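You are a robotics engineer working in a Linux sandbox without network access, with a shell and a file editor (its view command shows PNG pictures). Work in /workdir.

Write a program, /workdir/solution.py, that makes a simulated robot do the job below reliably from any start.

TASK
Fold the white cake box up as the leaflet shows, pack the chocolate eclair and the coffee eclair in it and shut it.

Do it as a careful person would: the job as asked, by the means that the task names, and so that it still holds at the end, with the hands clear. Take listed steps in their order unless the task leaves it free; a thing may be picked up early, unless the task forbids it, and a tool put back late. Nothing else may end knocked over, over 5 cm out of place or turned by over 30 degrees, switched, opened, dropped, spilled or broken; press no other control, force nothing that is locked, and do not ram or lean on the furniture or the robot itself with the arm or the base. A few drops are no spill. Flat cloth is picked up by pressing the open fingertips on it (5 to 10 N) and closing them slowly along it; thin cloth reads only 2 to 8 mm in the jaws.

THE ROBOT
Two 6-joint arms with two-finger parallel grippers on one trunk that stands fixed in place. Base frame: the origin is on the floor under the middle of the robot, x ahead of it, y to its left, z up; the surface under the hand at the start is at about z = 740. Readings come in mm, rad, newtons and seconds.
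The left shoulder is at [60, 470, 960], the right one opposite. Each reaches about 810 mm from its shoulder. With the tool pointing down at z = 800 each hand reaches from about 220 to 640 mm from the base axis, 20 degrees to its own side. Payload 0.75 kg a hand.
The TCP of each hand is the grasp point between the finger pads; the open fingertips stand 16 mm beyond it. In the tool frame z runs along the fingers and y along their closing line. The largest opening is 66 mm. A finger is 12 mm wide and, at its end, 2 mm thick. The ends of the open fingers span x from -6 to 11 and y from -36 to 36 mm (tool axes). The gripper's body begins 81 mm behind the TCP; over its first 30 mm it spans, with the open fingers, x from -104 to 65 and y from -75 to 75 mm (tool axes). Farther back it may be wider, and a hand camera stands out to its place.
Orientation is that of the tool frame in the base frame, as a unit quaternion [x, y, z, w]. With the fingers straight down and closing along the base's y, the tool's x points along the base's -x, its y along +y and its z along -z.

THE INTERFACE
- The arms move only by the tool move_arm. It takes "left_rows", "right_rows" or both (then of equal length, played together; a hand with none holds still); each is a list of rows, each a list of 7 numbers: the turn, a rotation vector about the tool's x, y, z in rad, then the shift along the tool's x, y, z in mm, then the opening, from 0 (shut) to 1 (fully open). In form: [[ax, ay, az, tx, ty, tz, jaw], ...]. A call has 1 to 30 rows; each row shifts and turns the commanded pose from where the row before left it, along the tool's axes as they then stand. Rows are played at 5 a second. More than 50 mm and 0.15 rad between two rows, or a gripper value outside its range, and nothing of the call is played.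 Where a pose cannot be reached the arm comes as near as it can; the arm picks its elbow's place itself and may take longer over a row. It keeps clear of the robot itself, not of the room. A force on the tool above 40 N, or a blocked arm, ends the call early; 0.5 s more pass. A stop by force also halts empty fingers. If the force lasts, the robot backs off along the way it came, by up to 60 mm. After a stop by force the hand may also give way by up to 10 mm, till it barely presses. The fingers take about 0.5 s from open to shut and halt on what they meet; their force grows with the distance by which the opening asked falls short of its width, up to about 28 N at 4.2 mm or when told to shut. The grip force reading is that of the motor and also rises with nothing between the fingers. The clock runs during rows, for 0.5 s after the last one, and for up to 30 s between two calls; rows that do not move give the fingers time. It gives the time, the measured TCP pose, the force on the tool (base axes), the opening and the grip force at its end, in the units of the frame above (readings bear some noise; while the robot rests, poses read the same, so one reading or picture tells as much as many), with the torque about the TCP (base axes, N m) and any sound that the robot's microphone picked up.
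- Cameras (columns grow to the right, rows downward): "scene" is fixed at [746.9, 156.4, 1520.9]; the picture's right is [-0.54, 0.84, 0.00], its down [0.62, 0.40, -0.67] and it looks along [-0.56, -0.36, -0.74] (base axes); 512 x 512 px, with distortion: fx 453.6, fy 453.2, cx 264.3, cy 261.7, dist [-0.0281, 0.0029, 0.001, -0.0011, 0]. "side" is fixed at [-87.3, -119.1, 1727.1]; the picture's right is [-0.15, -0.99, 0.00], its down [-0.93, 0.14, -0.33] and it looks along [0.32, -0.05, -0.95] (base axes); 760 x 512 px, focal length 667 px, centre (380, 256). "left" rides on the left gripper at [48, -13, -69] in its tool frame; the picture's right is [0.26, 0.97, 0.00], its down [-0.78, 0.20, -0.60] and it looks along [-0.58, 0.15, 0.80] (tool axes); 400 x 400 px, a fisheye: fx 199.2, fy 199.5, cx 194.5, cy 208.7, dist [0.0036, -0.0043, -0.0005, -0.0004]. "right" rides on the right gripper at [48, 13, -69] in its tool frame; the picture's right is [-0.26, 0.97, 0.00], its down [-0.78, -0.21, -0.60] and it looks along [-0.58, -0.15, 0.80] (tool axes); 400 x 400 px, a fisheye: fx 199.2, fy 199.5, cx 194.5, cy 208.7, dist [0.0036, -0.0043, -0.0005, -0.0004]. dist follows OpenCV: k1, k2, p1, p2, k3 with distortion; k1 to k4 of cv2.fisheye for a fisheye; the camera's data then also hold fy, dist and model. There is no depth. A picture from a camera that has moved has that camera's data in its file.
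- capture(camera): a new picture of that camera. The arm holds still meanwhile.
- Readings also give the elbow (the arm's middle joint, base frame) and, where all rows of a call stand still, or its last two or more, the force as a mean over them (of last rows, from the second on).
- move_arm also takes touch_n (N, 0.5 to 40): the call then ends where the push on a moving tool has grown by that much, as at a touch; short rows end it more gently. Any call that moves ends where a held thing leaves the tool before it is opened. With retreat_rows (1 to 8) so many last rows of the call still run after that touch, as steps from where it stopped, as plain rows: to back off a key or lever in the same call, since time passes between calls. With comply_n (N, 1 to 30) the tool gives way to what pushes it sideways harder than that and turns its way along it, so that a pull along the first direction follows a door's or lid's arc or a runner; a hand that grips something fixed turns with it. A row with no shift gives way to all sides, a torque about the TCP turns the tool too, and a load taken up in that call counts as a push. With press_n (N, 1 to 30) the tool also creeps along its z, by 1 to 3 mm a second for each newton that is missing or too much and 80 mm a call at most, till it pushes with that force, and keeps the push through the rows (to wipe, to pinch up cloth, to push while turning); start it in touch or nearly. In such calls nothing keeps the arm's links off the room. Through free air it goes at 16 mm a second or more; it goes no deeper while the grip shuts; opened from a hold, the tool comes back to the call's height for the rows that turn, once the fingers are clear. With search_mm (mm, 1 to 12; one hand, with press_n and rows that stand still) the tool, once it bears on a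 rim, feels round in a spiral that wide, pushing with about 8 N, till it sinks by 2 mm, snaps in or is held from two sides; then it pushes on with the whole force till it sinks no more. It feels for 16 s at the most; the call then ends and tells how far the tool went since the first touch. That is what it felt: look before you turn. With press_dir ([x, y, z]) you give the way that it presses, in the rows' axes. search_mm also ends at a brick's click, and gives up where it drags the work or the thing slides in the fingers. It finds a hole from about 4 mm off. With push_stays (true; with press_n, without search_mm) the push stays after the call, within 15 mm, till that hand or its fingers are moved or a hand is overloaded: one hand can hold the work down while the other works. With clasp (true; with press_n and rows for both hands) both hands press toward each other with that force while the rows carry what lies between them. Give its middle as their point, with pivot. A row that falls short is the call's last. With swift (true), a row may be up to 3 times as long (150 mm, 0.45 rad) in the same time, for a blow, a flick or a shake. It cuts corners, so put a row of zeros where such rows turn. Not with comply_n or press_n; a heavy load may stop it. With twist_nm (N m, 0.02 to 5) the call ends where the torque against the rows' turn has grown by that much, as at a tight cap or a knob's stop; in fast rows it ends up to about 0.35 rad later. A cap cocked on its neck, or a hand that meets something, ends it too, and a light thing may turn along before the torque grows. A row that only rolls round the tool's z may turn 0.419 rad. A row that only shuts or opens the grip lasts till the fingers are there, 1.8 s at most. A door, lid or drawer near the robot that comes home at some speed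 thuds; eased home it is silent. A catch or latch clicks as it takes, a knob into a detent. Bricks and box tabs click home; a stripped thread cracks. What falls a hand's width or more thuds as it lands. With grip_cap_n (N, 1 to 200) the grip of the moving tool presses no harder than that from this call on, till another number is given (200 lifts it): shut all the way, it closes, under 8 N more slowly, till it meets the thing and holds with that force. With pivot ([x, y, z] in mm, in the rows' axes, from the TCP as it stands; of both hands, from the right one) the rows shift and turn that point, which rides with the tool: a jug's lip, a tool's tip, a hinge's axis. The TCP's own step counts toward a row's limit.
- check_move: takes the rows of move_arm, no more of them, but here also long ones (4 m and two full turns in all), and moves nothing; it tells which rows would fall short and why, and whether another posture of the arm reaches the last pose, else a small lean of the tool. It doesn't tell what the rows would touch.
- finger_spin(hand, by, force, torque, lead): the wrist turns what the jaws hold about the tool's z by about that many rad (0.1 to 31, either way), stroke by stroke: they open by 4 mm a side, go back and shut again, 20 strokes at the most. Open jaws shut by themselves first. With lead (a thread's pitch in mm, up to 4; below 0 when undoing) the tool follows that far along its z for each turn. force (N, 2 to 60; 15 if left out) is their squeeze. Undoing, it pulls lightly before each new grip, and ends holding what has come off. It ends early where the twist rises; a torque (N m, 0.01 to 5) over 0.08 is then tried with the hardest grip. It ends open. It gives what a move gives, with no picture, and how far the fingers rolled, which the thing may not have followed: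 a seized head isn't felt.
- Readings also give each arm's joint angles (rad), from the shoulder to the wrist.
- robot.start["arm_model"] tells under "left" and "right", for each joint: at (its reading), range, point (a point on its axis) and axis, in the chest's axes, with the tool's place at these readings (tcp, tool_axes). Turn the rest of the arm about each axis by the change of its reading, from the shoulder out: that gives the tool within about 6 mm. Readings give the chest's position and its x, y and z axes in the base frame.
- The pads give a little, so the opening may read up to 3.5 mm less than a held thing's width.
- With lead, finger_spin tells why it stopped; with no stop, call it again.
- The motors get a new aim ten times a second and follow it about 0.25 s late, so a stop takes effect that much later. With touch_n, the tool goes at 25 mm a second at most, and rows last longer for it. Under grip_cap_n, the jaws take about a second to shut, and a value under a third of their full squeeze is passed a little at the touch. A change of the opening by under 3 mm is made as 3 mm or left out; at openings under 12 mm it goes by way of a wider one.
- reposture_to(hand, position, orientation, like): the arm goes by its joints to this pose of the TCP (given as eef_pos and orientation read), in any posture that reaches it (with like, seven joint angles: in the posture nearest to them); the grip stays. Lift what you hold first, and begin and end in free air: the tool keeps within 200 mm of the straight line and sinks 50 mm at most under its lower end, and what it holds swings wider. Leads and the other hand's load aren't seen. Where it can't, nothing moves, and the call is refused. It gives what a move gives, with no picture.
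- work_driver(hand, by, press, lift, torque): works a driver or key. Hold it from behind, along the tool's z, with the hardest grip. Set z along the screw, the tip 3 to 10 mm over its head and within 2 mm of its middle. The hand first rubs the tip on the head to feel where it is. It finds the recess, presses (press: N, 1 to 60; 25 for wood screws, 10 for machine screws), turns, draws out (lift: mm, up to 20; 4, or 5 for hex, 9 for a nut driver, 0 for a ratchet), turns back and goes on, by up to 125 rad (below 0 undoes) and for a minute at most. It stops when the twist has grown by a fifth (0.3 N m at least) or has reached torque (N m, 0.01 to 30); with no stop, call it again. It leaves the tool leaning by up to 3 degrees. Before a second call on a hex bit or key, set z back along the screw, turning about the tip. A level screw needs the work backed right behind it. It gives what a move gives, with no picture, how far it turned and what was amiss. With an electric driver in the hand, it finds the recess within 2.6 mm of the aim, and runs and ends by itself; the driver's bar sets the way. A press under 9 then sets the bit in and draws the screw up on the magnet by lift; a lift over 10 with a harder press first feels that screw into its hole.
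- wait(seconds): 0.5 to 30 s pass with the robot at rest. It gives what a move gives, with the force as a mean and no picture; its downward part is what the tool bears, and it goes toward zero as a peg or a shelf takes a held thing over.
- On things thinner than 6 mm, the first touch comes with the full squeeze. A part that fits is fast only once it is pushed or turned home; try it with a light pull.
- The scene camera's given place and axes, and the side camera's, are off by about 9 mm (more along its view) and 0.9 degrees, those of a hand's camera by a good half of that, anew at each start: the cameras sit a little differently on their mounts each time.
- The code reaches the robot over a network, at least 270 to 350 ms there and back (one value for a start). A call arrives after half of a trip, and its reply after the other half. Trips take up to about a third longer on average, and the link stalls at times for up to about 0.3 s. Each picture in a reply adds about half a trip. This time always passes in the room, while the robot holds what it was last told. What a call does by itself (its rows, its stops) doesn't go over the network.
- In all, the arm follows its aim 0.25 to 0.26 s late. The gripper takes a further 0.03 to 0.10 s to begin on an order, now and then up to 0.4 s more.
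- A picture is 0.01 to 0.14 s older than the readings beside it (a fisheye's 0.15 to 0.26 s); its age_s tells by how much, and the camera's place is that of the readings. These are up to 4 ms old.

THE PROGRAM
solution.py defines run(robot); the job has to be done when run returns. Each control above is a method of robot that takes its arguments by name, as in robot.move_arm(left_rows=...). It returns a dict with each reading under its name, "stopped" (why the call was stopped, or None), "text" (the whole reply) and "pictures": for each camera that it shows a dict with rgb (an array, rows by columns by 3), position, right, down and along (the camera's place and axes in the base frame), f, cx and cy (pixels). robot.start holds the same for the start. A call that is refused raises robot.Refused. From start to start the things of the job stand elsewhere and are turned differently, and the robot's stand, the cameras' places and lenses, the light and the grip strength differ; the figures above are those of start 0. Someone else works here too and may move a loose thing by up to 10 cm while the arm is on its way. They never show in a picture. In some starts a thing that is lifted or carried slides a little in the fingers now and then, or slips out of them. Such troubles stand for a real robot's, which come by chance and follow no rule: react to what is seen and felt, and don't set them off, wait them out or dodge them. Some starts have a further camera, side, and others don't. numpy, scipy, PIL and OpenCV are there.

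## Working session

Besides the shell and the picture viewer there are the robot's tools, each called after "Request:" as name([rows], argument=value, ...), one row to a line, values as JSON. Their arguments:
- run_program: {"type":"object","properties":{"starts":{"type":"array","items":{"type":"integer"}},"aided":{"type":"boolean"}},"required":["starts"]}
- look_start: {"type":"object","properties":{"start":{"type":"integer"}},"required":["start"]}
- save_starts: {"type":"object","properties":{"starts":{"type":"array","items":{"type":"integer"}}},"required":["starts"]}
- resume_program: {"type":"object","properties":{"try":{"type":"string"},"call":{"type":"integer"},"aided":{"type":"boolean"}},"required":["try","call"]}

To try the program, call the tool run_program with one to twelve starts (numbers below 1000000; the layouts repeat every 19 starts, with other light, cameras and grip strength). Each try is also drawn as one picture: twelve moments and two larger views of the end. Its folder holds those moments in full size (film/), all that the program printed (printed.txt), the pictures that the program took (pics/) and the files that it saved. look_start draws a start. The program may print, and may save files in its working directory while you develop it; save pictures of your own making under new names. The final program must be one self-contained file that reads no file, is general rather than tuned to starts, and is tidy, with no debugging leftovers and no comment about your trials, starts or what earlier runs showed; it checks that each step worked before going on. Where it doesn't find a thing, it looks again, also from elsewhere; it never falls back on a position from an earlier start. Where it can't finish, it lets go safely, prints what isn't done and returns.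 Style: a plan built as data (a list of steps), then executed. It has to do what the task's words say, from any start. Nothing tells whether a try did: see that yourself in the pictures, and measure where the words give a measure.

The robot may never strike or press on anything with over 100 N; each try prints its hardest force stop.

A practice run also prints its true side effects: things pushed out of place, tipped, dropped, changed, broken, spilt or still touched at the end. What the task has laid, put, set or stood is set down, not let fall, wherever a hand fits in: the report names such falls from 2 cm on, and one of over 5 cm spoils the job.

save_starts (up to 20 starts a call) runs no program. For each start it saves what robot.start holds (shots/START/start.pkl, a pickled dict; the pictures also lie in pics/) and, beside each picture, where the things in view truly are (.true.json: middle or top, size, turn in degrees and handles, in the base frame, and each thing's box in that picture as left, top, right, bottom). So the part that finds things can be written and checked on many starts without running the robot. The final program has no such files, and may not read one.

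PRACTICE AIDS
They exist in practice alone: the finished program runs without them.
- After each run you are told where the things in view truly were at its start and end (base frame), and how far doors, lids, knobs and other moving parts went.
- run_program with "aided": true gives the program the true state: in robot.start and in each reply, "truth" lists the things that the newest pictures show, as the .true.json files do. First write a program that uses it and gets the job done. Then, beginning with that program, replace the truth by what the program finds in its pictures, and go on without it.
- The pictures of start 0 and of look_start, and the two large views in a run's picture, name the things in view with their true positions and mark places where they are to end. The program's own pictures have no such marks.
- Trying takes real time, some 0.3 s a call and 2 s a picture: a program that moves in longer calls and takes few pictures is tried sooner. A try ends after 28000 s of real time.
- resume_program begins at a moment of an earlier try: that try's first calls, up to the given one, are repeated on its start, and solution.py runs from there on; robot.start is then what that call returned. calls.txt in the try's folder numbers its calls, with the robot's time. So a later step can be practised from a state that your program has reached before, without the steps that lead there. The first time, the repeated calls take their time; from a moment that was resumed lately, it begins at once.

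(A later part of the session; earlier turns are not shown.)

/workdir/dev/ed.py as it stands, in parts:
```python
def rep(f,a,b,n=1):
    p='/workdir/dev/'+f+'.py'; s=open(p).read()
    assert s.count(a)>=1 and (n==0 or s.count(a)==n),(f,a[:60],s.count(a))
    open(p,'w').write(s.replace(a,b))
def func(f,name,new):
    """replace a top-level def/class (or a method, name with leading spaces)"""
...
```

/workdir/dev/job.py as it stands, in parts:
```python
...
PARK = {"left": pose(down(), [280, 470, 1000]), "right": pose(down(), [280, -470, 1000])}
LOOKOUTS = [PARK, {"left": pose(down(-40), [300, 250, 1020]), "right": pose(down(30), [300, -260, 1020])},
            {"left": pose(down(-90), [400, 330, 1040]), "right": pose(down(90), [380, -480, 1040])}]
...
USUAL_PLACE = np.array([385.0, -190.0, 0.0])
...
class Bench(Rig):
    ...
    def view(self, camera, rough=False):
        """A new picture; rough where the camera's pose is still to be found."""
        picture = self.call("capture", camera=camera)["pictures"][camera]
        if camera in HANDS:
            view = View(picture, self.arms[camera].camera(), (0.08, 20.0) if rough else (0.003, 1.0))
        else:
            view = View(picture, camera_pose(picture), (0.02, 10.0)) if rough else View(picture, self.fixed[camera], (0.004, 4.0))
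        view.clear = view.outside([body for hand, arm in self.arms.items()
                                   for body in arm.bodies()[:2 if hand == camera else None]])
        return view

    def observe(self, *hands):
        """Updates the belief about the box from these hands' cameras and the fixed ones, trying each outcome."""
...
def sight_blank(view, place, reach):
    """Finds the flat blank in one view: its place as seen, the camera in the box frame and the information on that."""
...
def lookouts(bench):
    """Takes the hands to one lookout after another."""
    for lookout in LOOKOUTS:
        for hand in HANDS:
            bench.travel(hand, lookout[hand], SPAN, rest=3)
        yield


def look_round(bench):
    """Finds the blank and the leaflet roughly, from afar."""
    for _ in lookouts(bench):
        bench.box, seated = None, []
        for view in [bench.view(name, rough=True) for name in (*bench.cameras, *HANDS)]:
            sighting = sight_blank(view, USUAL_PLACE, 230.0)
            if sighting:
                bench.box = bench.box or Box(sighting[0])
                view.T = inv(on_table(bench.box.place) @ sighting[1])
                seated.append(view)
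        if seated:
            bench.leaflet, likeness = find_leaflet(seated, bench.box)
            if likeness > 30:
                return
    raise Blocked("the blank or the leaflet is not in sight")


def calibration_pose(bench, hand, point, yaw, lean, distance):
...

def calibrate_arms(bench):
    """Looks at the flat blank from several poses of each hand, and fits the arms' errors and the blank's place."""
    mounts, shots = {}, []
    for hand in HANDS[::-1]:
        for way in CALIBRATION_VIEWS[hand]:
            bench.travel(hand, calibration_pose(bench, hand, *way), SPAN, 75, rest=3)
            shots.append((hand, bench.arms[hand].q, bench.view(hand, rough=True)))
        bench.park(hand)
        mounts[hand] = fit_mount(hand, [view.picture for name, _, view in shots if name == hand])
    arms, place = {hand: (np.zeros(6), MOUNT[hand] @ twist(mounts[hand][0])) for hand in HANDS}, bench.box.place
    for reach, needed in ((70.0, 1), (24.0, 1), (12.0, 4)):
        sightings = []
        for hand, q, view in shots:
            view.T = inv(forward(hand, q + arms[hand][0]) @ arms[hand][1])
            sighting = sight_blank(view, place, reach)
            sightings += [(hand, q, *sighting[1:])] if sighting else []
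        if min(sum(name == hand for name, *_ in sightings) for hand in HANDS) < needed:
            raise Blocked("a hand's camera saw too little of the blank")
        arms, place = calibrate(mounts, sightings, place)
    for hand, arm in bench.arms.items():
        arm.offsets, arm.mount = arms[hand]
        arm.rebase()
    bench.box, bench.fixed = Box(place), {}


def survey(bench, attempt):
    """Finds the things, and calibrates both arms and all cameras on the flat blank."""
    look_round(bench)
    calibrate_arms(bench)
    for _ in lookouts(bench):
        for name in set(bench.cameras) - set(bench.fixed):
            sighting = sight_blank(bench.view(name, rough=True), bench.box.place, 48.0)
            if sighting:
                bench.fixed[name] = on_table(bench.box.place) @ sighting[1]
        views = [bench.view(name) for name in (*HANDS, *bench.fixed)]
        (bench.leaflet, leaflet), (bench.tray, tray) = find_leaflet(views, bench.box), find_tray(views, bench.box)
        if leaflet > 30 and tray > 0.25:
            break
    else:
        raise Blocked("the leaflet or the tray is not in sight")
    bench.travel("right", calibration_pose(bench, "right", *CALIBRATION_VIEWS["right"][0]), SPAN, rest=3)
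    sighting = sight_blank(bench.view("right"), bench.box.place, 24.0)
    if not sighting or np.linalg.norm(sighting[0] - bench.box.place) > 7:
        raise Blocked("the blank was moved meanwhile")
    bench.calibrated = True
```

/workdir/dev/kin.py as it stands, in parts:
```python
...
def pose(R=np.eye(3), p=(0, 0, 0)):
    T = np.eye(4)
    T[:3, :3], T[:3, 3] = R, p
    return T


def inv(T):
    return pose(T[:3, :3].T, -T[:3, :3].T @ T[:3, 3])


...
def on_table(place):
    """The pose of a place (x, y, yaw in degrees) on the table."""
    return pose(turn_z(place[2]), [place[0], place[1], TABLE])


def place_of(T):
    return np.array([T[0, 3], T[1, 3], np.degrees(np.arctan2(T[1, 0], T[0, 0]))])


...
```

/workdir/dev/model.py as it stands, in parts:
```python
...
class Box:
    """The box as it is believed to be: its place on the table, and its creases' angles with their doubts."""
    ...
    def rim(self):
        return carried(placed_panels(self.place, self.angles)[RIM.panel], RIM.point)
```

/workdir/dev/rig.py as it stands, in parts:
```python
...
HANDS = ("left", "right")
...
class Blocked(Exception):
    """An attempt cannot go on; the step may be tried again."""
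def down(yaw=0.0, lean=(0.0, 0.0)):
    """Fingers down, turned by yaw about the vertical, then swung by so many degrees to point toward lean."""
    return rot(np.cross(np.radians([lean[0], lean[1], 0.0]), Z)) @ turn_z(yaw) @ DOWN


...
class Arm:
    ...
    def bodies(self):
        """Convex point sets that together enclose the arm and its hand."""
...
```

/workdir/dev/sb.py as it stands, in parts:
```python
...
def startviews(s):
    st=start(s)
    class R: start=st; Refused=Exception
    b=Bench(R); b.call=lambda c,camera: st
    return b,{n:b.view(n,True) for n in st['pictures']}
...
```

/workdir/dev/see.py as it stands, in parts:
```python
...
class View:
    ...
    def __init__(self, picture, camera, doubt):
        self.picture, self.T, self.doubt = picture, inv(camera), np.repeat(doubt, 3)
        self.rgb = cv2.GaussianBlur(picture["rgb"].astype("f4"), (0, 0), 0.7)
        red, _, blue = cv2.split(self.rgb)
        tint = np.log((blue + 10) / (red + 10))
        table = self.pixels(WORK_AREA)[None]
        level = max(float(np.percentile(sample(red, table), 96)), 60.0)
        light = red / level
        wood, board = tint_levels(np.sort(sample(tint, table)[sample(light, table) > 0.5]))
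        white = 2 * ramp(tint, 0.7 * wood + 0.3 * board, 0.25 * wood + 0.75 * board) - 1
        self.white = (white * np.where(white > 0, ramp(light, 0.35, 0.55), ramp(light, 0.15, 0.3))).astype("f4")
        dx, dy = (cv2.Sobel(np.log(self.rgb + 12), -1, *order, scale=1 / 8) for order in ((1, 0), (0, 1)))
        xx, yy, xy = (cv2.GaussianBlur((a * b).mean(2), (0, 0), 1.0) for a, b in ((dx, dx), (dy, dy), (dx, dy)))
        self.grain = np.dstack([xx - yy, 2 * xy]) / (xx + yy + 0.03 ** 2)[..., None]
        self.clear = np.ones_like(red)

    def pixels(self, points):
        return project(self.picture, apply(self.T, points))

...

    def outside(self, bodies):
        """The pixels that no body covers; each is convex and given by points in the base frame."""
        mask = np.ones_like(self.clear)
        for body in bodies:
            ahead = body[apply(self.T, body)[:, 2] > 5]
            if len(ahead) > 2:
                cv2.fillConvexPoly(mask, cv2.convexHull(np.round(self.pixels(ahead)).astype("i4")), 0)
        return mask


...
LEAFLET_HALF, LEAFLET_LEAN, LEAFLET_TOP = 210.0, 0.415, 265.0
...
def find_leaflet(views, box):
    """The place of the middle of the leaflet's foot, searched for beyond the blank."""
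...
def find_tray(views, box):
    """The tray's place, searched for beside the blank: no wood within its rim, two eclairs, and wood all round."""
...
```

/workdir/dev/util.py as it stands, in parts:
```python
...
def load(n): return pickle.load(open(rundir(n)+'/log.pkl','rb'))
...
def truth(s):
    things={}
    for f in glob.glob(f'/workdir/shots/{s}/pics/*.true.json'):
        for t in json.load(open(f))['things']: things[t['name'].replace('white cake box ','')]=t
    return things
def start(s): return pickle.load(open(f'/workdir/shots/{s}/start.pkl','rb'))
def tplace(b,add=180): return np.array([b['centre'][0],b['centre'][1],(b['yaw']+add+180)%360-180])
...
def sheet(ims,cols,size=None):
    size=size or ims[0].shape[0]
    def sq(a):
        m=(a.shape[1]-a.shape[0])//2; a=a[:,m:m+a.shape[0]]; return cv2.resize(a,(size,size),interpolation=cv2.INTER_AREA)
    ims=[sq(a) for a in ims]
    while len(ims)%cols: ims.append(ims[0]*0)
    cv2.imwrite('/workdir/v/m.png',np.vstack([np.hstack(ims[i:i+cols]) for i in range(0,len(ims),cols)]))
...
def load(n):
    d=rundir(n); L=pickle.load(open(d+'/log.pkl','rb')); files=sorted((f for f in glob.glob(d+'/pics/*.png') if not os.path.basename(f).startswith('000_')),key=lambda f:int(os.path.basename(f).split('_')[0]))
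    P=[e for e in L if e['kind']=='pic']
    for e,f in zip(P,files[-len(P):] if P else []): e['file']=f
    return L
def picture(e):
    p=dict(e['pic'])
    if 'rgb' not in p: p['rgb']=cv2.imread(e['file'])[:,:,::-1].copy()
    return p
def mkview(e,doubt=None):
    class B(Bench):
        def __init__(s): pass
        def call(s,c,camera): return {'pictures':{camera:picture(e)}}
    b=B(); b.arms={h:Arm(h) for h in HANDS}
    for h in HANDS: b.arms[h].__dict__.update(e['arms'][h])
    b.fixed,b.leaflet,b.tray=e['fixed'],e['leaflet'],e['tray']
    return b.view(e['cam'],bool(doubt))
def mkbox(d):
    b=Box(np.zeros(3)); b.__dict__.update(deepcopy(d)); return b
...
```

```bash
cd /workdir/dev; cat shim.py util.py h.py el.py sb.py ed.py; ls ../runs | tail -20; ls ../shots | head -50
```

```text
# ---- development shim
import pickle, base64, sys, traceback, time as _time
LOG, TRUE, COUNT, MARK = [], {}, [0], {}
SHORT = {'left side':'far side','right side':'near side','left front ear':'far front ear','right front ear':'near front ear','left back ear':'far back ear','right back ear':'near back ear','left lid wing':'far wing','right lid wing':'near wing','front wall':'front','wall top':'top','inner wall':'inner','back wall':'back','lid flap':'flap','white cake box':'box'}
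def _truth(r):
    for t in r.get('truth') or []:
        n = t['name'].replace('white cake box ', ''); TRUE[SHORT.get(n, n)] = t
def _where():
    f, out = sys._getframe(2), []
    while f:
        out.append(f'{f.f_code.co_name}:{f.f_lineno}'); f = f.f_back
    return out
def _entry(s, kind, **kw):
    LOG.append(dict(kind=kind, n=COUNT[0], t=MARK.get('t', 0), truth=dict(TRUE), cpu=_time.process_time(), box=deepcopy(s.box.__dict__) if getattr(s, 'box', None) else None, **kw)); return LOG[-1]
_call = Rig.call
def call(s, control, **kw):
    COUNT[0] += 1
    try: r = _call(s, control, **kw)
    except Blocked as e:
        _entry(s, 'refused', why=str(e), stack=_where()); raise
    _truth(r); MARK['t'] = r.get('time_s', MARK.get('t', 0))
    e = _entry(s, 'pic' if control == 'capture' else 'move', control=control, stack=_where(), r={k: v for k, v in r.items() if k not in ('pictures', 'truth')},
               arms={h: deepcopy(a.__dict__) for h, a in s.arms.items()})
    if control == 'capture':
        e.update(cam=kw['camera'], pic={k: v for k, v in r['pictures'][kw['camera']].items() if k != 'rgb'}, fixed=dict(s.fixed), leaflet=s.leaflet, tray=s.tray)
    return r
Rig.call = call
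def true_box():
    b = TRUE['box']; return np.array([b['centre'][0], b['centre'][1], (b['yaw'] + 360) % 360 - 180])
_observe = Bench.observe
def observe(s, *hands):
    prior = deepcopy(s.box.__dict__)
    AGREE.clear(); t0 = _time.process_time()
    try: _observe(s, *hands)
    except Blocked:
        _entry(s, 'observe', prior=prior, ok=False, hands=hands, agree=list(AGREE))
        if 'place' not in FLAGS: raise
        s.box.doubts = {n: min(d, 3.0) for n, d in s.box.doubts.items()}
    else: _entry(s, 'observe', prior=prior, ok=True, hands=hands, agree=list(AGREE))
    if 'angles' in FLAGS and TRUE:
        for n in s.box.angles:
            if n in TRUE: s.box.angles[n] = float(TRUE[n]['now'])
        if 'inner' in TRUE and 'top' in TRUE: s.box.angles['top'] += float(TRUE['inner']['now'])
    if TRUE and 'dB' not in MARK: MARK['dB'] = on_table(s.box.place) @ inv(on_table(true_box()))
    if 'place' in FLAGS and TRUE:
        s.box.place = place_of(MARK['dB'] @ on_table(true_box()))
Bench.observe = observe
AGREE = []
_track = track_box
def track_box(*a):
    r = _track(*a); AGREE.append((int(r[0]), int(r[1]))); return r
_find_eclair = find_eclair
def find_eclair(views, centre, reach, others=()):
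    found = _find_eclair(views, centre, reach, others)
    LOG.append(dict(kind='eclair', n=COUNT[0], t=MARK.get('t', 0), truth=dict(TRUE), box=None, found=found, args=(centre, reach, list(others))))
    if 'eclair' not in FLAGS: return found
    ps = [place_of(MARK['dB'] @ on_table([*t['centre'][:2], (t['yaw'] + 90) % 180 - 90])) for n, t in TRUE.items() if 'eclair' in n]
    ps = [p for p in ps if np.all(np.abs(p[:2] - np.array(centre[:2])) < np.array(reach) + 10) and all(np.linalg.norm(p[:2] - o[:2]) > 20 for o in others)]
    return (min(ps, key=lambda p: np.linalg.norm(p[:2] - found[0][:2])), 0.9) if ps else (found[0], 0.0)
def _save(bench):
    d = {k: v for k, v in bench.__dict__.items() if k not in ('robot', 'arms', 'box')}
    return pickle.dumps(dict(d=d, arms={h: a.__dict__ for h, a in bench.arms.items()}, box=bench.box.__dict__ if bench.box else None, n=COUNT[0], truth=TRUE, mark=MARK))
class Stop(BaseException): pass
_plan = build_plan
def build_plan():
    def spy(i, step):
        def act(bench, attempt, *things):
            if MARK.get('moved') != COUNT[0] and 'nomark' not in FLAGS and LOG and LOG[-1]['kind'] != 'move': bench.wait(0.5)
            _entry(bench, 'attempt', step=i, words=step.words, attempt=attempt, state=_save(bench))
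            MARK['step'] = i
            if i > LAST: raise Stop()
            try: step.act(bench, attempt, *things)
            except Blocked as e:
                _entry(bench, 'blocked', step=i, why=str(e)); raise
            _entry(bench, 'acted', step=i, done=bool(step.done(bench)))
        return step._replace(act=act)
    plan = [spy(i, s) for i, s in enumerate(_plan())]
    MARK_PLAN[:] = plan
    return plan[FIRST:]
MARK_PLAN = []
_init = Bench.__init__
def init(s, robot):
    _truth(robot.start)
    if not STATE:
        _init(s, robot)
        if 'noside' in FLAGS or ('halfside' in FLAGS and int(abs(robot.start['left_eef_pos'][0]) * 10) % 2): s.cameras = [c for c in s.cameras if c != 'side']
        return
    st = pickle.loads(base64.b64decode(STATE))
    s.__dict__.update(st['d']); s.robot = robot; s.arms = {h: Arm(h) for h in HANDS}
    for h in HANDS: s.arms[h].__dict__.update(st['arms'][h])
    s.box = Box(np.zeros(3)); s.box.__dict__.update(st['box']); s.box.angles['top'] += s.box.angles.pop('inner', 0); s.box.doubts.pop('inner', 0); s.cameras = list(s.fixed); COUNT[0] = st['n']; MARK.update(st['mark'])
    TRUE.update({**st['truth'], **TRUE}); BENCH.append(s)
Bench.__init__ = init
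BENCH = []
_perform = perform
def perform(bench, step, following):
    if bench.holder and BENCH:
        BENCH.clear()
        for p in MARK_PLAN:
            if p.holder and p.holder[0] == bench.holder[0] and np.allclose(p.holder[1], bench.holder[1]): bench.holder = p.holder
    return _perform(bench, step, following) or ('goon' in FLAGS and MARK.get('step', 0) > 6 and (recover(bench) or True))
_run = run
def run(robot):
    try: globals().get('experiment', _run)(robot)
    except Stop: print('stopped for practice')
    except Exception: print(traceback.format_exc()[-900:])
    finally: pickle.dump(LOG, open('log.pkl', 'wb'))
import pickle,glob,json,sys,time,os
for _f in 'kin cam model rig see calib job ops plan'.split(): exec(open(f'/workdir/dev/{_f}.py').read())
np.set_printoptions(suppress=True,linewidth=200,precision=1)
def rundir(n):
    a=str(n).split('.'); return sorted(glob.glob(f'/workdir/runs/{int(a[0]):03d}_'+(f'start{a[1]}' if len(a)>1 else '*')))[0]
def load(n): return pickle.load(open(rundir(n)+'/log.pkl','rb'))
def pics(n): return [l for l in load(n) if l['kind']=='pic']
def truth(s):
    things={}
    for f in glob.glob(f'/workdir/shots/{s}/pics/*.true.json'):
        for t in json.load(open(f))['things']: things[t['name'].replace('white cake box ','')]=t
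    return things
def start(s): return pickle.load(open(f'/workdir/shots/{s}/start.pkl','rb'))
def tplace(b,add=180): return np.array([b['centre'][0],b['centre'][1],(b['yaw']+add+180)%360-180])
def rectify(p,T,u0,u1,v0,v1,s=2,z=3):
    U,V=np.meshgrid(np.arange(u1,u0,-1/s),np.arange(v1,v0,-1/s),indexing='ij')
    px=project(p,apply(T,np.stack([U,V,U*0+z],-1))).astype('f4')
    return cv2.remap(p['rgb'][:,:,::-1].copy(),px[...,0],px[...,1],cv2.INTER_CUBIC)
def overlay(v,box,S=1.0,white=False):
    im=v.picture['rgb'][:,:,::-1].copy() if not white else cv2.cvtColor((127+127*v.white).astype('u1'),cv2.COLOR_GRAY2BGR)
    im=cv2.resize(im,None,fx=S,fy=S,interpolation=cv2.INTER_CUBIC)
    i,_,px,n=silhouette(v,box)
    if len(px):
        o,f=find_edges(v,px,n,2)
        for q,ok in zip(px,f): cv2.circle(im,tuple(((q+.5)*S-.5).round().astype(int)),1,(0,200,0) if ok else (0,0,255),-1)
    return im
def sheet(ims,cols,size=None):
    size=size or ims[0].shape[0]
    def sq(a):
        m=(a.shape[1]-a.shape[0])//2; a=a[:,m:m+a.shape[0]]; return cv2.resize(a,(size,size),interpolation=cv2.INTER_AREA)
    ims=[sq(a) for a in ims]
    while len(ims)%cols: ims.append(ims[0]*0)
    cv2.imwrite('/workdir/v/m.png',np.vstack([np.hstack(ims[i:i+cols]) for i in range(0,len(ims),cols)]))
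_D={}
def load(n):
    d=rundir(n); L=pickle.load(open(d+'/log.pkl','rb')); files=sorted((f for f in glob.glob(d+'/pics/*.png') if not os.path.basename(f).startswith('000_')),key=lambda f:int(os.path.basename(f).split('_')[0]))
    P=[e for e in L if e['kind']=='pic']
    for e,f in zip(P,files[-len(P):] if P else []): e['file']=f
    return L
def picture(e):
    p=dict(e['pic'])
    if 'rgb' not in p: p['rgb']=cv2.imread(e['file'])[:,:,::-1].copy()
    return p
def mkview(e,doubt=None):
    class B(Bench):
        def __init__(s): pass
        def call(s,c,camera): return {'pictures':{camera:picture(e)}}
    b=B(); b.arms={h:Arm(h) for h in HANDS}
    for h in HANDS: b.arms[h].__dict__.update(e['arms'][h])
    b.fixed,b.leaflet,b.tray=e['fixed'],e['leaflet'],e['tray']
    return b.view(e['cam'],bool(doubt))
def mkbox(d):
    b=Box(np.zeros(3)); b.__dict__.update(deepcopy(d)); return b
def observes(L):
    """(entry, picture entries, true box) for each observe"""
    out=[];dB=None
    for i,e in enumerate(L):
        if e['kind']=='observe':
            k=len(e['hands'])+len(L[i-1].get('fixed',{})); ps=L[i-k:i]; t=None
            if 'box' in e['truth']:
                P=on_table(tplace(e['truth']['box']))
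                if dB is None: dB=on_table(e['box']['place'])@inv(P)
                t=Box(place_of(dB@P))
                for n in t.angles: t.angles[n]=float(e['truth'].get(n,{}).get('now',e['box']['angles'][n]))
            out.append((e,ps,t))
    return out
def wire(v,box,im,S,col):
    for p in box.polygons(PANELS)[1::2]:
        cv2.polylines(im,[(((v.pixels(p)+.5)*S-.5)*8).round().astype('i4')],True,col,1,cv2.LINE_AA,3)
def crop(v,box,im,S,size):
    px=v.pixels(box.rim()); px=px[v.shows(px)]; c=(px.min(0)+px.max(0))/2; h=max(px.max(0)-px.min(0))/2+15
    M=np.array([[1,0,-(c[0]-h)*S],[0,1,-(c[1]-h)*S]])*size/(2*h*S); return cv2.warpAffine(im,M,(size,size),flags=cv2.INTER_AREA)
def show(v,box,size=400,white=False,mode='o'):
    S=2; im=overlay(v,box,S,white) if mode=='o' else cv2.resize(v.picture['rgb'][:,:,::-1].copy(),None,fx=S,fy=S,interpolation=cv2.INTER_CUBIC)
    if mode=='w': wire(v,box,im,S,(255,0,0))
    return crop(v,box,im,S,size)
exec(open('/workdir/dev/util.py').read())
def ds(key): return pickle.load(open(f'/workdir/ds/{key}.pkl','rb'))
KEYS=sorted(os.path.basename(f)[:-4] for f in glob.glob('/workdir/ds/*.pkl'))
def views_of(o): return [mkview(p) for p in o['ps']]
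def nbox(d):
    b=mkbox(d)
    if 'inner' in b.angles:
        if b.angles['inner']==0 and b.doubts['inner']==0 and 'stale' not in d: b.angles['top']/=.935
        b.angles['top']+=b.angles.pop('inner'); di=b.doubts.pop('inner')
        if di>=8: b.doubts['top']=3
    return b
def draw(v,box,size=480,S=3):
    im=cv2.resize(v.picture['rgb'][:,:,::-1].copy(),None,fx=S,fy=S,interpolation=cv2.INTER_CUBIC)
    m=cv2.resize(v.clear,None,fx=S,fy=S)<.5; im[m,0]=np.minimum(255,im[m,0].astype(int)+70)
    e=edges_seen(v,box)
    lk=ramp(contrasts(v,e,np.outer(np.maximum(1,v.scale(e.point)),np.arange(-2,3)),2),.05,.16).max(1) if len(e.px) else []
    for q,n,b,l in zip(e.px,e.normal,e.cut,lk):
        p=((q+.5)*S-.5); c=(0,200,0) if l>.4 else (0,0,255)
        cv2.circle(im,tuple(p.round().astype(int)),2,c,-1)
    return crop(v,box,im,S,size)
AB={'far side':'fs','near side':'ns','far front ear':'ffe','near front ear':'nfe','far back ear':'fbe','near back ear':'nbe','far wing':'fw','near wing':'nw','front':'fr','top':'top','back':'bk','lid':'lid','flap':'fl'}
def errs(b,t): return b.place-t.place,{n:b.angles[n]-t.angles[n] for n in b.angles}
def run_one(o,cams=None):
    vs=[mkview(p) for p in o['ps'] if not cams or p['cam'] in cams]; b=nbox(o['prior'])
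    watch=[n for n,d in b.doubts.items() if d>=8]
    t0=time.process_time(); ag=track_box(vs,b,20.0); return b,tuple(int(x) for x in ag),time.process_time()-t0,vs,watch
def cases(lst,cams=('left','right','scene'),size=380,cols=4,true=False):
    ims=[]
    for key,i in lst:
        o=ds(key)[i]; t=nbox(o['true']); b,ag,dt,vs,w=run_one(o,cams)
        ims+=[draw(v,t if true else b,size*2) for v in vs]
        print(key,i,ag,f'{dt:.1f}s',' '.join(f"{AB[n]}:{b.angles[n]:.0f}/{t.angles[n]:.0f}" for n in b.angles if abs(b.angles[n]-t.angles[n])>3))
    sheet(ims,cols,size)
# el.py RUN: survey errors and eclair finds
exec(open('/workdir/dev/h.py').read())
for d in sorted(glob.glob(f'/workdir/runs/{int(sys.argv[1]):03d}_*')):
    key=f"{int(sys.argv[1])}.{d.split('start')[1]}"; L=load(key)
    a=[e for e in L if e['kind']=='acted' and e['step']==0][-1]; tr=a['truth']; dB=on_table(a['box']['place'])@inv(on_table(tplace(tr['box'])))
    p=[e for e in L if e['kind']=='pic' and e['n']<=a['n']][-1]
    et=p['tray']-place_of(dB@on_table(tplace(tr['small baking tray'],0))); et[2]=(et[2]+90)%180-90
    lf=tr['cake box leaflet']; el=p['leaflet']-place_of(dB@on_table(tplace(lf,90))@pose(p=[-96,0,0]))
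    print(key,f"{a['t']:.0f}s",list(p['fixed']),'box',a['box']['place']-tplace(tr['box']),'tray',et,'leaf',el); out=''
    for i,e in enumerate(L):
        if e['kind']=='eclair':
            p=[x for x in L[:i] if x['kind']=='pic'][-1]; fn=[s.split(':')[0] for s in p['stack'] if s.split(':')[0] not in('call','view','<listcomp>')][0]
            if fn=='count_packed' and e['found'][1]<.3: continue
            ts={n[:3]:place_of(dB@on_table(tplace(t,0))) for n,t in e['truth'].items() if 'eclair' in n}
            n,t=min(ts.items(),key=lambda t:np.linalg.norm(t[1][:2]-e['found'][0][:2])); x=place_of(inv(on_table(t))@on_table(e['found'][0])); x[2]=(x[2]+90)%180-90
            out+=f" {e['n']}{fn[0]}{e['args'][1][0]} {e['found'][1]:.2f}"+(f"{n}({x[0]:.0f},{x[1]:.0f},{x[2]:.0f})" if np.hypot(*x[:2])<50 else '--')
        if e['kind'] in('blocked','acted') and out: print('  ',out,'|',e.get('why','')[:20]); out=''
# wide search of the blank in the start pictures
import os; os.environ['OMP_NUM_THREADS']='1'; os.environ['OPENBLAS_NUM_THREADS']='1'
exec(open('/workdir/dev/h.py').read()); cv2.setNumThreads(1)
from multiprocessing import Pool
def startviews(s):
    st=start(s)
    class R: start=st; Refused=Exception
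    b=Bench(R); b.call=lambda c,camera: st
    return b,{n:b.view(n,True) for n in st['pictures']}
def work(s):
    b,V=startviews(s); t=tplace(truth(s)['white cake box']); out=f'{s} {t}'
    for n,v in V.items():
        r=sight_blank(v,USUAL_PLACE,230.)
        out+=f' {n}:'+('-' if r is None else f'{np.linalg.norm((r[0]-t)[:2]):.0f}')
    return out
if __name__=='__main__':
    with Pool(2) as p:
        for r in p.imap(work,sorted(int(os.path.basename(d)) for d in glob.glob('/workdir/shots/*'))): print(r)
def rep(f,a,b,n=1):
    p='/workdir/dev/'+f+'.py'; s=open(p).read()
    assert s.count(a)>=1 and (n==0 or s.count(a)==n),(f,a[:60],s.count(a))
    open(p,'w').write(s.replace(a,b))
def func(f,name,new):
    """replace a top-level def/class (or a method, name with leading spaces)"""
    import re
    p='/workdir/dev/'+f+'.py'; L=open(p).read().split('\n'); ind=len(name)-len(name.lstrip())
    i=[k for k,l in enumerate(L) if re.match(' '*ind+r'(def|class) '+name.strip()+r'\b',l)]; assert len(i)==1,(name,i); i=i[0]
    j=i+1
    while j<len(L) and (not L[j].strip() or len(L[j])-len(L[j].lstrip())>ind): j+=1
    while not L[j-1].strip(): j-=1
    open(p,'w').write('\n'.join(L[:i]+(new.strip('\n').split('\n') if new else [])+L[j+(0 if new else 2-(ind>0)):]))
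071_start11
071_start12
071_start13
071_start3
071_start4
071_start5
071_start6
071_start8
071_start9
072_start4
073_start4
074_start4
075_start100
075_start101
075_start103
075_start106
075_start107
075_start110
075_start115
075_start118
0
1
10
11
12
13
14
15
16
17
18
19
2
20
21
22
23
24
25
26
27
28
29
3
30
31
32
33
34
35
36
37
4
5
6
7
8
9
```

```bash
cd /workdir/dev; cat > /tmp/a.py <<'E'
exec(open('/workdir/dev/h.py').read())
for s in range(19):
    t=truth(s); b=tplace(t['white cake box']); lf=t['cake box leaflet']; f=place_of(on_table(tplace(lf,90))@pose(p=[-100,0,0])); tr=tplace(t['small baking tray'],0)
    p=start(s)['pictures']
    print(s,'box',b,'leaf',f,'tray',tr,'scene',np.array(p['scene']['position']).round(),'side',np.array(p['side']['position']).round() if 'side' in p else None)
print(lf)
E
python /tmp/a.py; cat model.py | head -150
```

```text
0 box [ 302. -275.    3.] leaf [ 486.1 -267.2    3. ] tray [ 258.  120. -162.] scene [ 747.  156. 1521.] side [ -87. -119. 1727.]


# ---------------------------------------------------------------- the box

# The flat blank in the box frame: u across (away from the robot), v toward the front wall, z up.
BOARD = 3.0
HALF_PANELS = {
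    # name: (parent, hinge point, hinge axis, outline of the half at u > 0)
    "base": (None, None, None, [(0, 86.6), (81.5, 86.6), (81.5, -86.6), (0, -86.6)]),
    "front": ("base", (0, 86.6), X, [(0, 135.6), (81.5, 135.6), (81.5, 86.6), (0, 86.6)]),
    "top": ("front", (0, 135.6), X, [(0, 142.3), (79, 142.3), (79, 135.6), (0, 135.6)]),
    "inner": ("top", (0, 142.3), X, [(0, 188.5), (27, 188.5), (29, 192), (61, 192), (63, 188.5),
                                     (76.3, 188.5), (79, 142.3), (0, 142.3)]),
    "back": ("base", (0, -86.6), -X, [(0, -86.6), (81.5, -86.6), (81.5, -135.5), (0, -135.5)]),
    "lid": ("back", (0, -135.5), -X, [(0, -135.5), (77.2, -135.5), (77.2, -299.1), (0, -299.1)]),
    "flap": ("lid", (0, -299.1), -X, [(0, -299.1), (72, -299.1), (60, -339), (0, -339)]),
}
PAIRED_PANELS = {
    "side": ("base", (81.5, 0), -Y, [(81.5, 83.3), (130.5, 83.3), (130.5, -83.3), (81.5, -83.3)]),
    "front ear": ("side", (0, 83.3), X, [(84.5, 83.3), (84.5, 142), (118, 142), (129, 122), (129, 83.3)]),
    "back ear": ("side", (0, -83.3), -X, [(84.5, -83.3), (129, -83.3), (129, -119), (118, -139.5),
                                          (84.5, -139.5)]),
    "wing": ("lid", (77.2, 0), -Y, [(77.2, -142), (87, -146), (97, -156), (108, -171), (117, -187),
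                                    (117, -277), (77.2, -292)]),
}
SIDES = {"far": 1, "near": -1}


def build_panels():
    panels = {}
    for name, (parent, point, axis, half) in HALF_PANELS.items():
        panels[name] = (parent, point, axis, np.array(half[1:-1] + [(-u, v) for u, v in half[-2:0:-1]], float))
    for side, sign in SIDES.items():
        for name, (parent, point, axis, outline) in PAIRED_PANELS.items():
            panels[f"{side} {name}"] = (f"{side} side" if parent == "side" else parent, (point[0] * sign, point[1]),
                                        axis * [1, sign, 1], np.array(outline[::sign], float) * [sign, 1])
    return panels


PANELS = build_panels()
NAMES = list(PANELS)
SLOT = np.array([(27, 77.7), (63, 77.7), (63, 81.8), (27, 81.8)])
PLAN_ORIGIN = np.array([140, 350])


def folds(angles):
    """Each panel's angle to its parent. The narrow top and the inner wall share one angle between them."""
    return np.array([angles.get("top", 0) / 2 if name in ("top", "inner") else angles.get(name, 0) for name in PANELS])


def panel_poses(angles):
    """For each panel, where its flat points get to (box frame) at these crease angles in degrees."""
    poses = {"base": np.eye(4)}
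    for (name, (parent, point, axis, _)), fold in list(zip(PANELS.items(), folds(angles)))[1:]:
        R, c = rot(axis * np.radians(fold)), np.array([*point, BOARD / 2])
        poses[name] = poses[parent] @ pose(R, c - R @ c)
    return poses


def with_children(names):
    """These panels and all that hang on them."""
    names = set(names)
    for name, (parent, *_) in PANELS.items():
        if parent in names:
            names.add(name)
    return names


def along_outline(corners, step):
    """Evenly spaced points round a polygon, and the outline's direction at each."""
    points, ways = [], []
    for a, b in zip(corners, np.roll(corners, -1, 0)):
        count = max(1, round(np.linalg.norm(b - a) / step))
        points += [a + (b - a) * (k + 0.5) / count for k in range(count)]
        ways += [unit(b - a)] * count
    return np.array(points), np.array(ways)


def draw_plan():
    """The flat blank as a map of panel numbers, one cell to a millimetre."""
    plan = np.full((560, 280), -1, "i1")
    for number, (*_, outline) in enumerate(PANELS.values()):
        cv2.fillPoly(plan, [np.round((outline + PLAN_ORIGIN) * 8).astype("i4")], number, shift=3)
    return plan


PLAN = draw_plan()


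def panel_at(points):
    u, v = np.moveaxis(np.clip(np.round(points[..., :2] + PLAN_ORIGIN), 0, [279, 559]).astype(int), -1, 0)
    return PLAN[v, u]


Rim = namedtuple("Rim", "panel face point way out crease")


def build_rim():
    """Points round both faces (1 inner, -1 outer) of all flat panels, with the directions along and out of them.

    crease is the number of the panel that hinges at a point, and 0 on a cut edge."""
    outlines = [(number, panel[3]) for number, panel in enumerate(PANELS.values())] + [(0, SLOT), (0, SLOT - [90, 0])]
    parts = []
    for (number, outline), face in product(outlines, (1, -1)):
        points, ways = along_outline(np.column_stack([outline, np.full(len(outline), BOARD * (face > 0))]), 7.0)
        beside = panel_at(points + 1.6 * np.cross(Z, ways))
        crease = np.where((beside >= 0) & (beside != number), np.maximum(beside, number), 0)
        parts.append((np.full(len(points), number), np.full(len(points), face), points, ways, np.cross(Z, ways), crease))
    return Rim(*map(np.concatenate, zip(*parts)))


RIM = build_rim()


def turned(poses, vectors):
    return np.einsum("nij,nj->ni", poses[:, :3, :3], vectors)


def carried(poses, points):
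    return turned(poses, points) + poses[:, :3, 3]


def placed_panels(place, angles):
    """The poses of all panels in the base frame."""
    return on_table(place) @ np.array(list(panel_poses(angles).values()))


class Box:
    """The box as it is believed to be: its place on the table, and its creases' angles with their doubts."""

    def __init__(self, place):
        self.place = np.array(place, float)
        self.angles = {name: 0.0 for name in PANELS if name not in ("base", "inner")}
        self.doubts = dict.fromkeys(self.angles, 0.0)

    def expect(self, name, angle, doubt):
        self.angles[name], self.doubts[name] = float(angle), doubt

    def supposing(self, outcome, least=0.0):
        """A copy with an outcome (an angle and a doubt for some creases), and at least so much doubt about every started crease."""
        box = Box(self.place)
        for name in self.angles:
            angle, doubt = outcome.get(name, (self.angles[name], self.doubts[name]))
            box.expect(name, angle, doubt and max(doubt, least))
        return box

    def rim(self):
        return carried(placed_panels(self.place, self.angles)[RIM.panel], RIM.point)Traceback (most recent call last):
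  File "/tmp/a.py", line 3, in <module>
    t=truth(s); b=tplace(t['white cake box']); lf=t['cake box leaflet']; f=place_of(on_table(tplace(lf,90))@pose(p=[-100,0,0])); tr=tplace(t['small baking tray'],0)
                                                                                                                                           ~^^^^^^^^^^^^^^^^^^^^^
KeyError: 'small baking tray'
```

```bash
cd /workdir/dev; cat > /tmp/a.py <<'E'
exec(open('/workdir/dev/tl.py').read().split('if __name__')[0])
ims=[]
for s in (100,101,107,110,115,118):
    key=f'75.{s}'
    L=load(key); a=[e for e in L if e['kind']=='acted' and e['step']==0][-1]; tr=a['truth']; dB=on_table(a['box']['place'])@inv(on_table(tplace(tr['box'])))
    P=[e for e in L if e['kind']=='pic' and e['n']<=a['n']]
    f=place_of(dB@on_table(lfoot(tr))); box=mkbox(a['box'])
    print(key,one([mkview(P[-1])],box,f), [ (p['cam'],p['n']) for p in P if p['cam'] not in HANDS])
    sc=[p for p in P if p['cam']=='scene'][-1]; v=mkview(sc,True); im=picture(sc)['rgb'][:,:,::-1].copy(); im[v.clear<.5,0]=255
    for q in v.pixels(box.rim()): cv2.circle(im,tuple(q.round().astype(int)),0,(0,0,255),-1)
    ims.append(im)
sheet(ims,3,440)
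E
python /tmp/a.py
```

```text
75.100 14(-2,-1,-1) [('scene', 5), ('side', 6), ('scene', 41), ('side', 42), ('scene', 45), ('side', 46)]
75.101 12(-2,4,-2) [('scene', 5), ('side', 6), ('side', 42), ('scene', 43), ('side', 46), ('scene', 47)]
75.107 12(-66,-48,-30) [('scene', 5), ('scene', 10), ('scene', 45)]
75.110 17(-1,-2,1) [('scene', 5), ('scene', 10), ('scene', 15), ('scene', 49), ('scene', 52), ('scene', 57)]
75.115 19(-3,2,-1) [('scene', 5), ('scene', 10), ('scene', 45), ('scene', 50)]
75.118 14(-3,-2,2) [('scene', 5), ('side', 6), ('side', 40), ('scene', 41), ('side', 44), ('scene', 45)]
```

View /workdir/v/m.png

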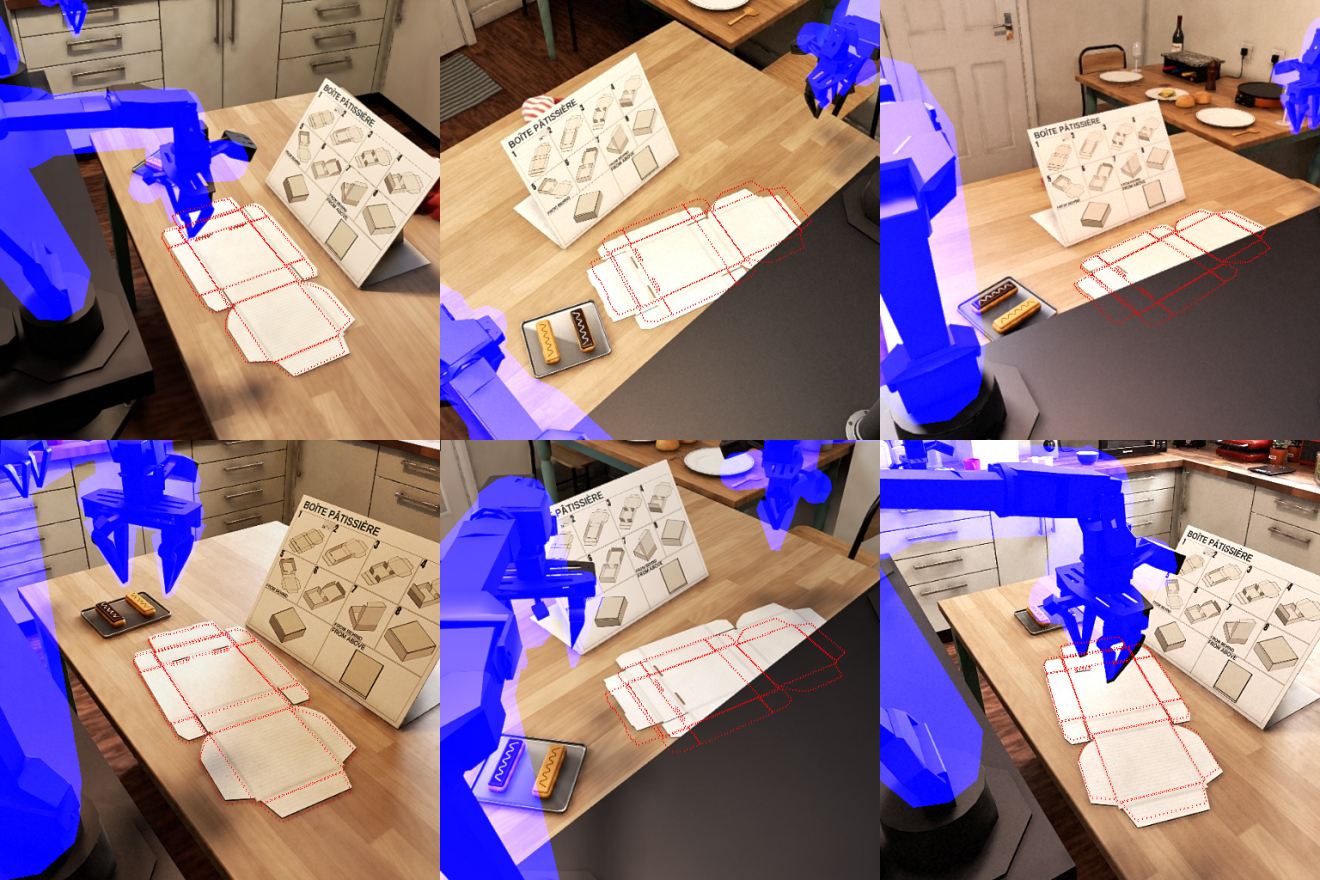

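```bash
cd /workdir/dev; cat > /tmp/e.py <<'E'
exec(open('/workdir/dev/ed.py').read())
rep('see','''        self.clear = np.ones_like(red)
''','''        self.dark, self.clear = (light < 0.55) & (white > -0.5), np.ones_like(red)
''')
rep('see','''    def outside(self, bodies):''','''    def off_trunk(self):
        """The pixels off the robot's trunk, which is the one wide, dark and colourless thing before the table."""
        trunk = cv2.morphologyEx(self.dark.astype("u1"), cv2.MORPH_OPEN, cv2.getStructuringElement(cv2.MORPH_ELLIPSE, (45, 45)))
        return 1 - cv2.dilate(trunk, np.ones((9, 9), "u1"))

    def outside(self, bodies):''')
rep('job','''                                   for body in arm.bodies()[:2 if hand == camera else None]])
        return view''','''                                   for body in arm.bodies()[:2 if hand == camera else None]])
        if camera not in HANDS:
            view.clear *= view.off_trunk()
        return view''')
E
python /tmp/e.py; cat > /tmp/a.py <<'E'
exec(open('/workdir/dev/tl.py').read().split('if __name__')[0])
ims=[]
for s in range(38):
    b,V=startviews(s); v=V['scene']
    if v.picture['position'][0]<150:
        im=v.picture['rgb'][:,:,::-1].copy(); im[v.clear<.5,0]=255; r=sight_blank(v,USUAL_PLACE,230.); print(s,r is not None,end='; ')
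        ims.append(im)
for s in (101,107,115):
    L=load(f'75.{s}'); sc=[p for p in L if p['kind']=='pic' and p['cam']=='scene'][0]; v=mkview(sc,True); im=picture(sc)['rgb'][:,:,::-1].copy(); im[v.clear<.5,0]=255; ims.append(im);r=sight_blank(v,USUAL_PLACE,230.); print(s,r is not None,end='; ')
sheet(ims,8,200)
E
python /tmp/a.py
```

```text
1 True; 2 True; 3 True; 4 True; 5 True; 6 True; 8 True; 9 True; 13 True; 14 True; 15 True; 16 True; 17 True; 19 True; 20 True; 21 True; 23 True; 24 True; 26 True; 27 True; 29 False; 30 True; 33 True; 35 True; 36 True; 37 True; 101 True; 107 True; 115 True; 
```

View /workdir/v/m.png

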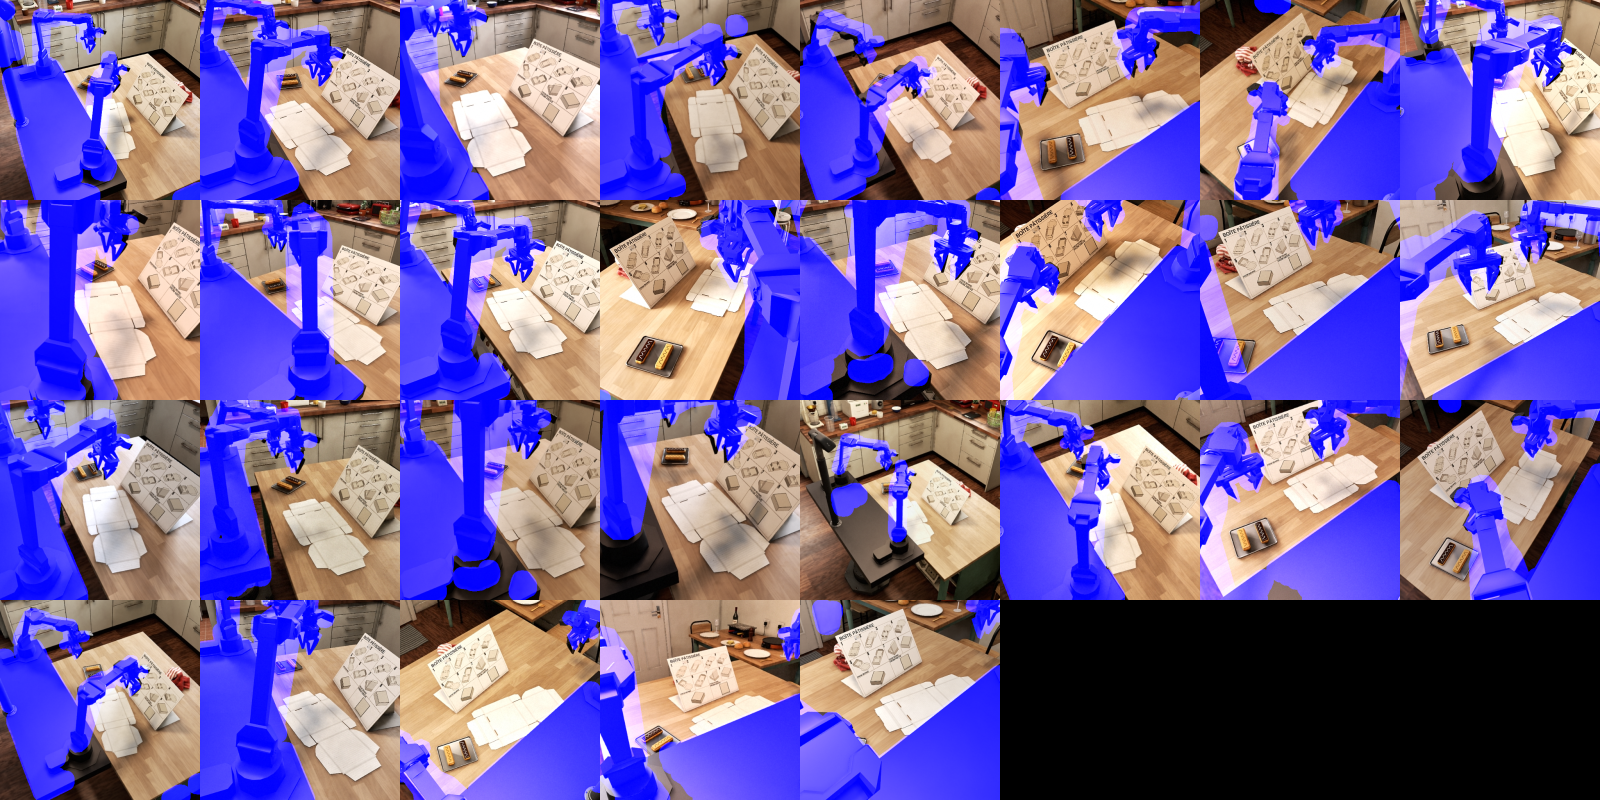

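```bash
cd /workdir/dev; cat > /tmp/e.py <<'E'
exec(open('/workdir/dev/ed.py').read())
rep('job','"right": pose(down(30), [300, -260, 1020])}','"right": pose(down(), [275, -220, 1020])}')
func('job','look_round','''
def look_round(bench):
    """Finds the blank and the leaflet roughly, from afar."""
    bench.box, seated = None, []
    for _ in lookouts(bench):
        for view in [bench.view(name, rough=True) for name in (*bench.cameras, *HANDS)]:
            sighting = sight_blank(view, USUAL_PLACE, 230.0)
            if sighting:
                bench.box = bench.box or Box(sighting[0])
                view.T = inv(on_table(bench.box.place) @ sighting[1])
                seated.append(view)
        if seated:
            bench.leaflet, likeness = find_leaflet(seated, bench.box)
            if likeness > LEAFLET_LIKENESS:
                return
    raise Blocked("the blank or the leaflet is not in sight")
''')
rep('job','''    calibrate_arms(bench)
    for _ in lookouts(bench):''','''    calibrate_arms(bench)
    views = []
    for _ in lookouts(bench):''')
rep('job','''        views = [bench.view(name) for name in (*HANDS, *bench.fixed)]
        (bench.leaflet, leaflet), (bench.tray, tray) = find_leaflet(views, bench.box), find_tray(views, bench.box)
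        if leaflet > 30 and tray > 0.25:''','''        latest = [bench.view(name) for name in (*HANDS, *bench.fixed)]
        views += latest
        (bench.leaflet, leaflet), (bench.tray, tray) = find_leaflet(views, bench.box), find_tray(latest, bench.box)
        if leaflet > LEAFLET_LIKENESS and tray > 0.25:''')
rep('see','LEAFLET_HALF, LEAFLET_TOP = 210.0, 265.0','LEAFLET_HALF, LEAFLET_TOP, LEAFLET_LIKENESS = 210.0, 265.0, 42.0')
E
python /tmp/e.py; sed -i "s/    f=lfoot(t)\$/    if 'cake box leaflet' not in t: return f'{s} none'\n    f=lfoot(t)/" tl.py; sed -i 's/-96,0,0/-100,0,0/' el.py; time python tl.py 38
```

```text
75.100 all:160(1,-1,-0) left:0(-65,71,18) right:23(-5,-1,-2) scene:65(1,-1,-0) side:75(1,-1,-0)
75.101 all:57(1,4,-1) left:7(-35,262,-5) right:8(-109,-6,-23) side:- scene:55(1,4,-1)
75.103 all:58(-0,1,0) left:2(-32,281,11) right:25(-8,1,0) scene:34(-0,1,-1)
75.106 all:69(3,0,0) left:4(-86,158,1) right:19(-13,-3,0) scene:53(3,0,1)
75.107 all:15(-4,147,1) left:9(-25,277,6) right:10(-96,-82,-30)
75.110 all:101(2,2,-1) left:23(159,-88,4) right:31(10,210,-3) scene:55(2,2,-0)
75.115 all:50(-1,-2,1) left:20(107,-45,6) right:34(-4,-2,0)
75.118 all:69(2,2,-1) left:0(-61,118,27) right:23(-8,2,-1) side:- scene:49(-0,-2,0)
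0 [184.1   7.8   0. ] all:80(-4,0,-0) scene:- right:38(-1,-4,0) left:11(26,15,-12) side:35(-4,4,-2)
1 [216.1 -61.5  17. ] all:121(2,1,-0) scene:54(4,1,-0) right:25(-1,2,-1) left:12(-51,19,13) side:43(2,1,-0)
2 [225.  -32.7  -2. ] all:130(1,1,-0) scene:60(3,1,-0) right:19(-2,-3,0) left:13(-96,102,13) side:52(1,1,-0)
3 none
4 [168.  -51.7  17. ] all:158(2,-0,-0) scene:63(2,-0,0) right:26(4,-0,-2) left:14(148,-31,2) side:58(2,-0,-0)
5 none
6 none
7 [150.5  26.4  -7. ] all:134(1,-2,1) scene:62(1,-2,1) right:20(2,6,-3) left:10(-32,16,11) side:49(1,-2,1)
8 [141.  -43.7  -6. ] all:125(2,-0,0) scene:42(5,-0,0) right:27(-1,-0,2) left:11(-20,92,14) side:59(-1,-0,0)
9 [178.5 -26.6   1. ] all:87(-1,-1,-1) scene:36(0,-5,-0) right:18(-3,-205,-1) left:10(-5,270,9) side:31(-1,-1,-1)
10 none
11 none
12 [194.4 -53.7  -2. ] all:25(2,2,0) scene:- right:25(2,2,0)
13 none
14 [146.1 -10.5   3. ] all:128(-0,-2,-1) scene:49(2,-1,-1) right:24(-0,2,-3) left:14(-41,97,16) side:53(-0,-2,-1)
15 none
16 none
17 [165.  -58.3  12. ] all:114(-1,2,-0) scene:39(-1,2,-0) right:30(-3,-2,1) left:8(32,295,2) side:46(-1,2,-0)
18 [183.5  46.5 -16. ] all:86(-1,1,-1) scene:- right:20(-1,1,-2) left:10(-84,57,17) side:61(2,2,-1)
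19 [184.1   8.8   0. ] all:126(1,-1,-2) scene:40(4,-1,-2) right:29(4,-1,-2) left:9(46,237,-5) side:55(1,-1,-2)
20 none
21 [225.  -32.7  -2. ] all:96(1,1,-2) scene:35(-2,1,-0) right:19(1,1,-0) left:8(64,284,10) side:43(-2,5,-2)
22 none
23 none
24 none
25 none
26 [150.5  26.4  -7. ] all:79(1,-2,1) scene:51(1,-2,1) right:24(1,-2,1) left:9(-26,13,7) side:-
27 [141.  -43.7  -6. ] all:107(-1,-0,0) scene:44(2,-0,0) right:26(-1,-0,0) left:8(50,283,2) side:37(2,-0,0)
28 [178.5 -26.6   1. ] all:59(-1,-1,-1) scene:- right:24(5,-1,-3) left:11(-10,204,3) side:28(-1,-1,-1)
29 none
30 none
31 [194.4 -53.7  -2. ] all:77(2,2,0) scene:56(-1,-2,0) right:21(5,1,-2) side:-
32 none
33 [146.1 -10.5   3. ] all:60(-0,2,-1) scene:39(2,-1,-1) right:19(2,91,3) left:12(-36,109,19) side:-
34 none
35 none
36 [165.1 -56.5  11. ] all:101(-1,0,1) scene:39(2,1,0) right:24(-1,0,1) left:9(43,286,-1) side:38(-1,0,1)
37 [183.5  46.5 -16. ] all:136(2,2,-1) scene:57(2,2,-1) right:23(2,2,-4) left:11(-78,26,19) side:54(2,2,-1)
real	1m14.769s
user	2m23.508s
sys	0m0.889s
```

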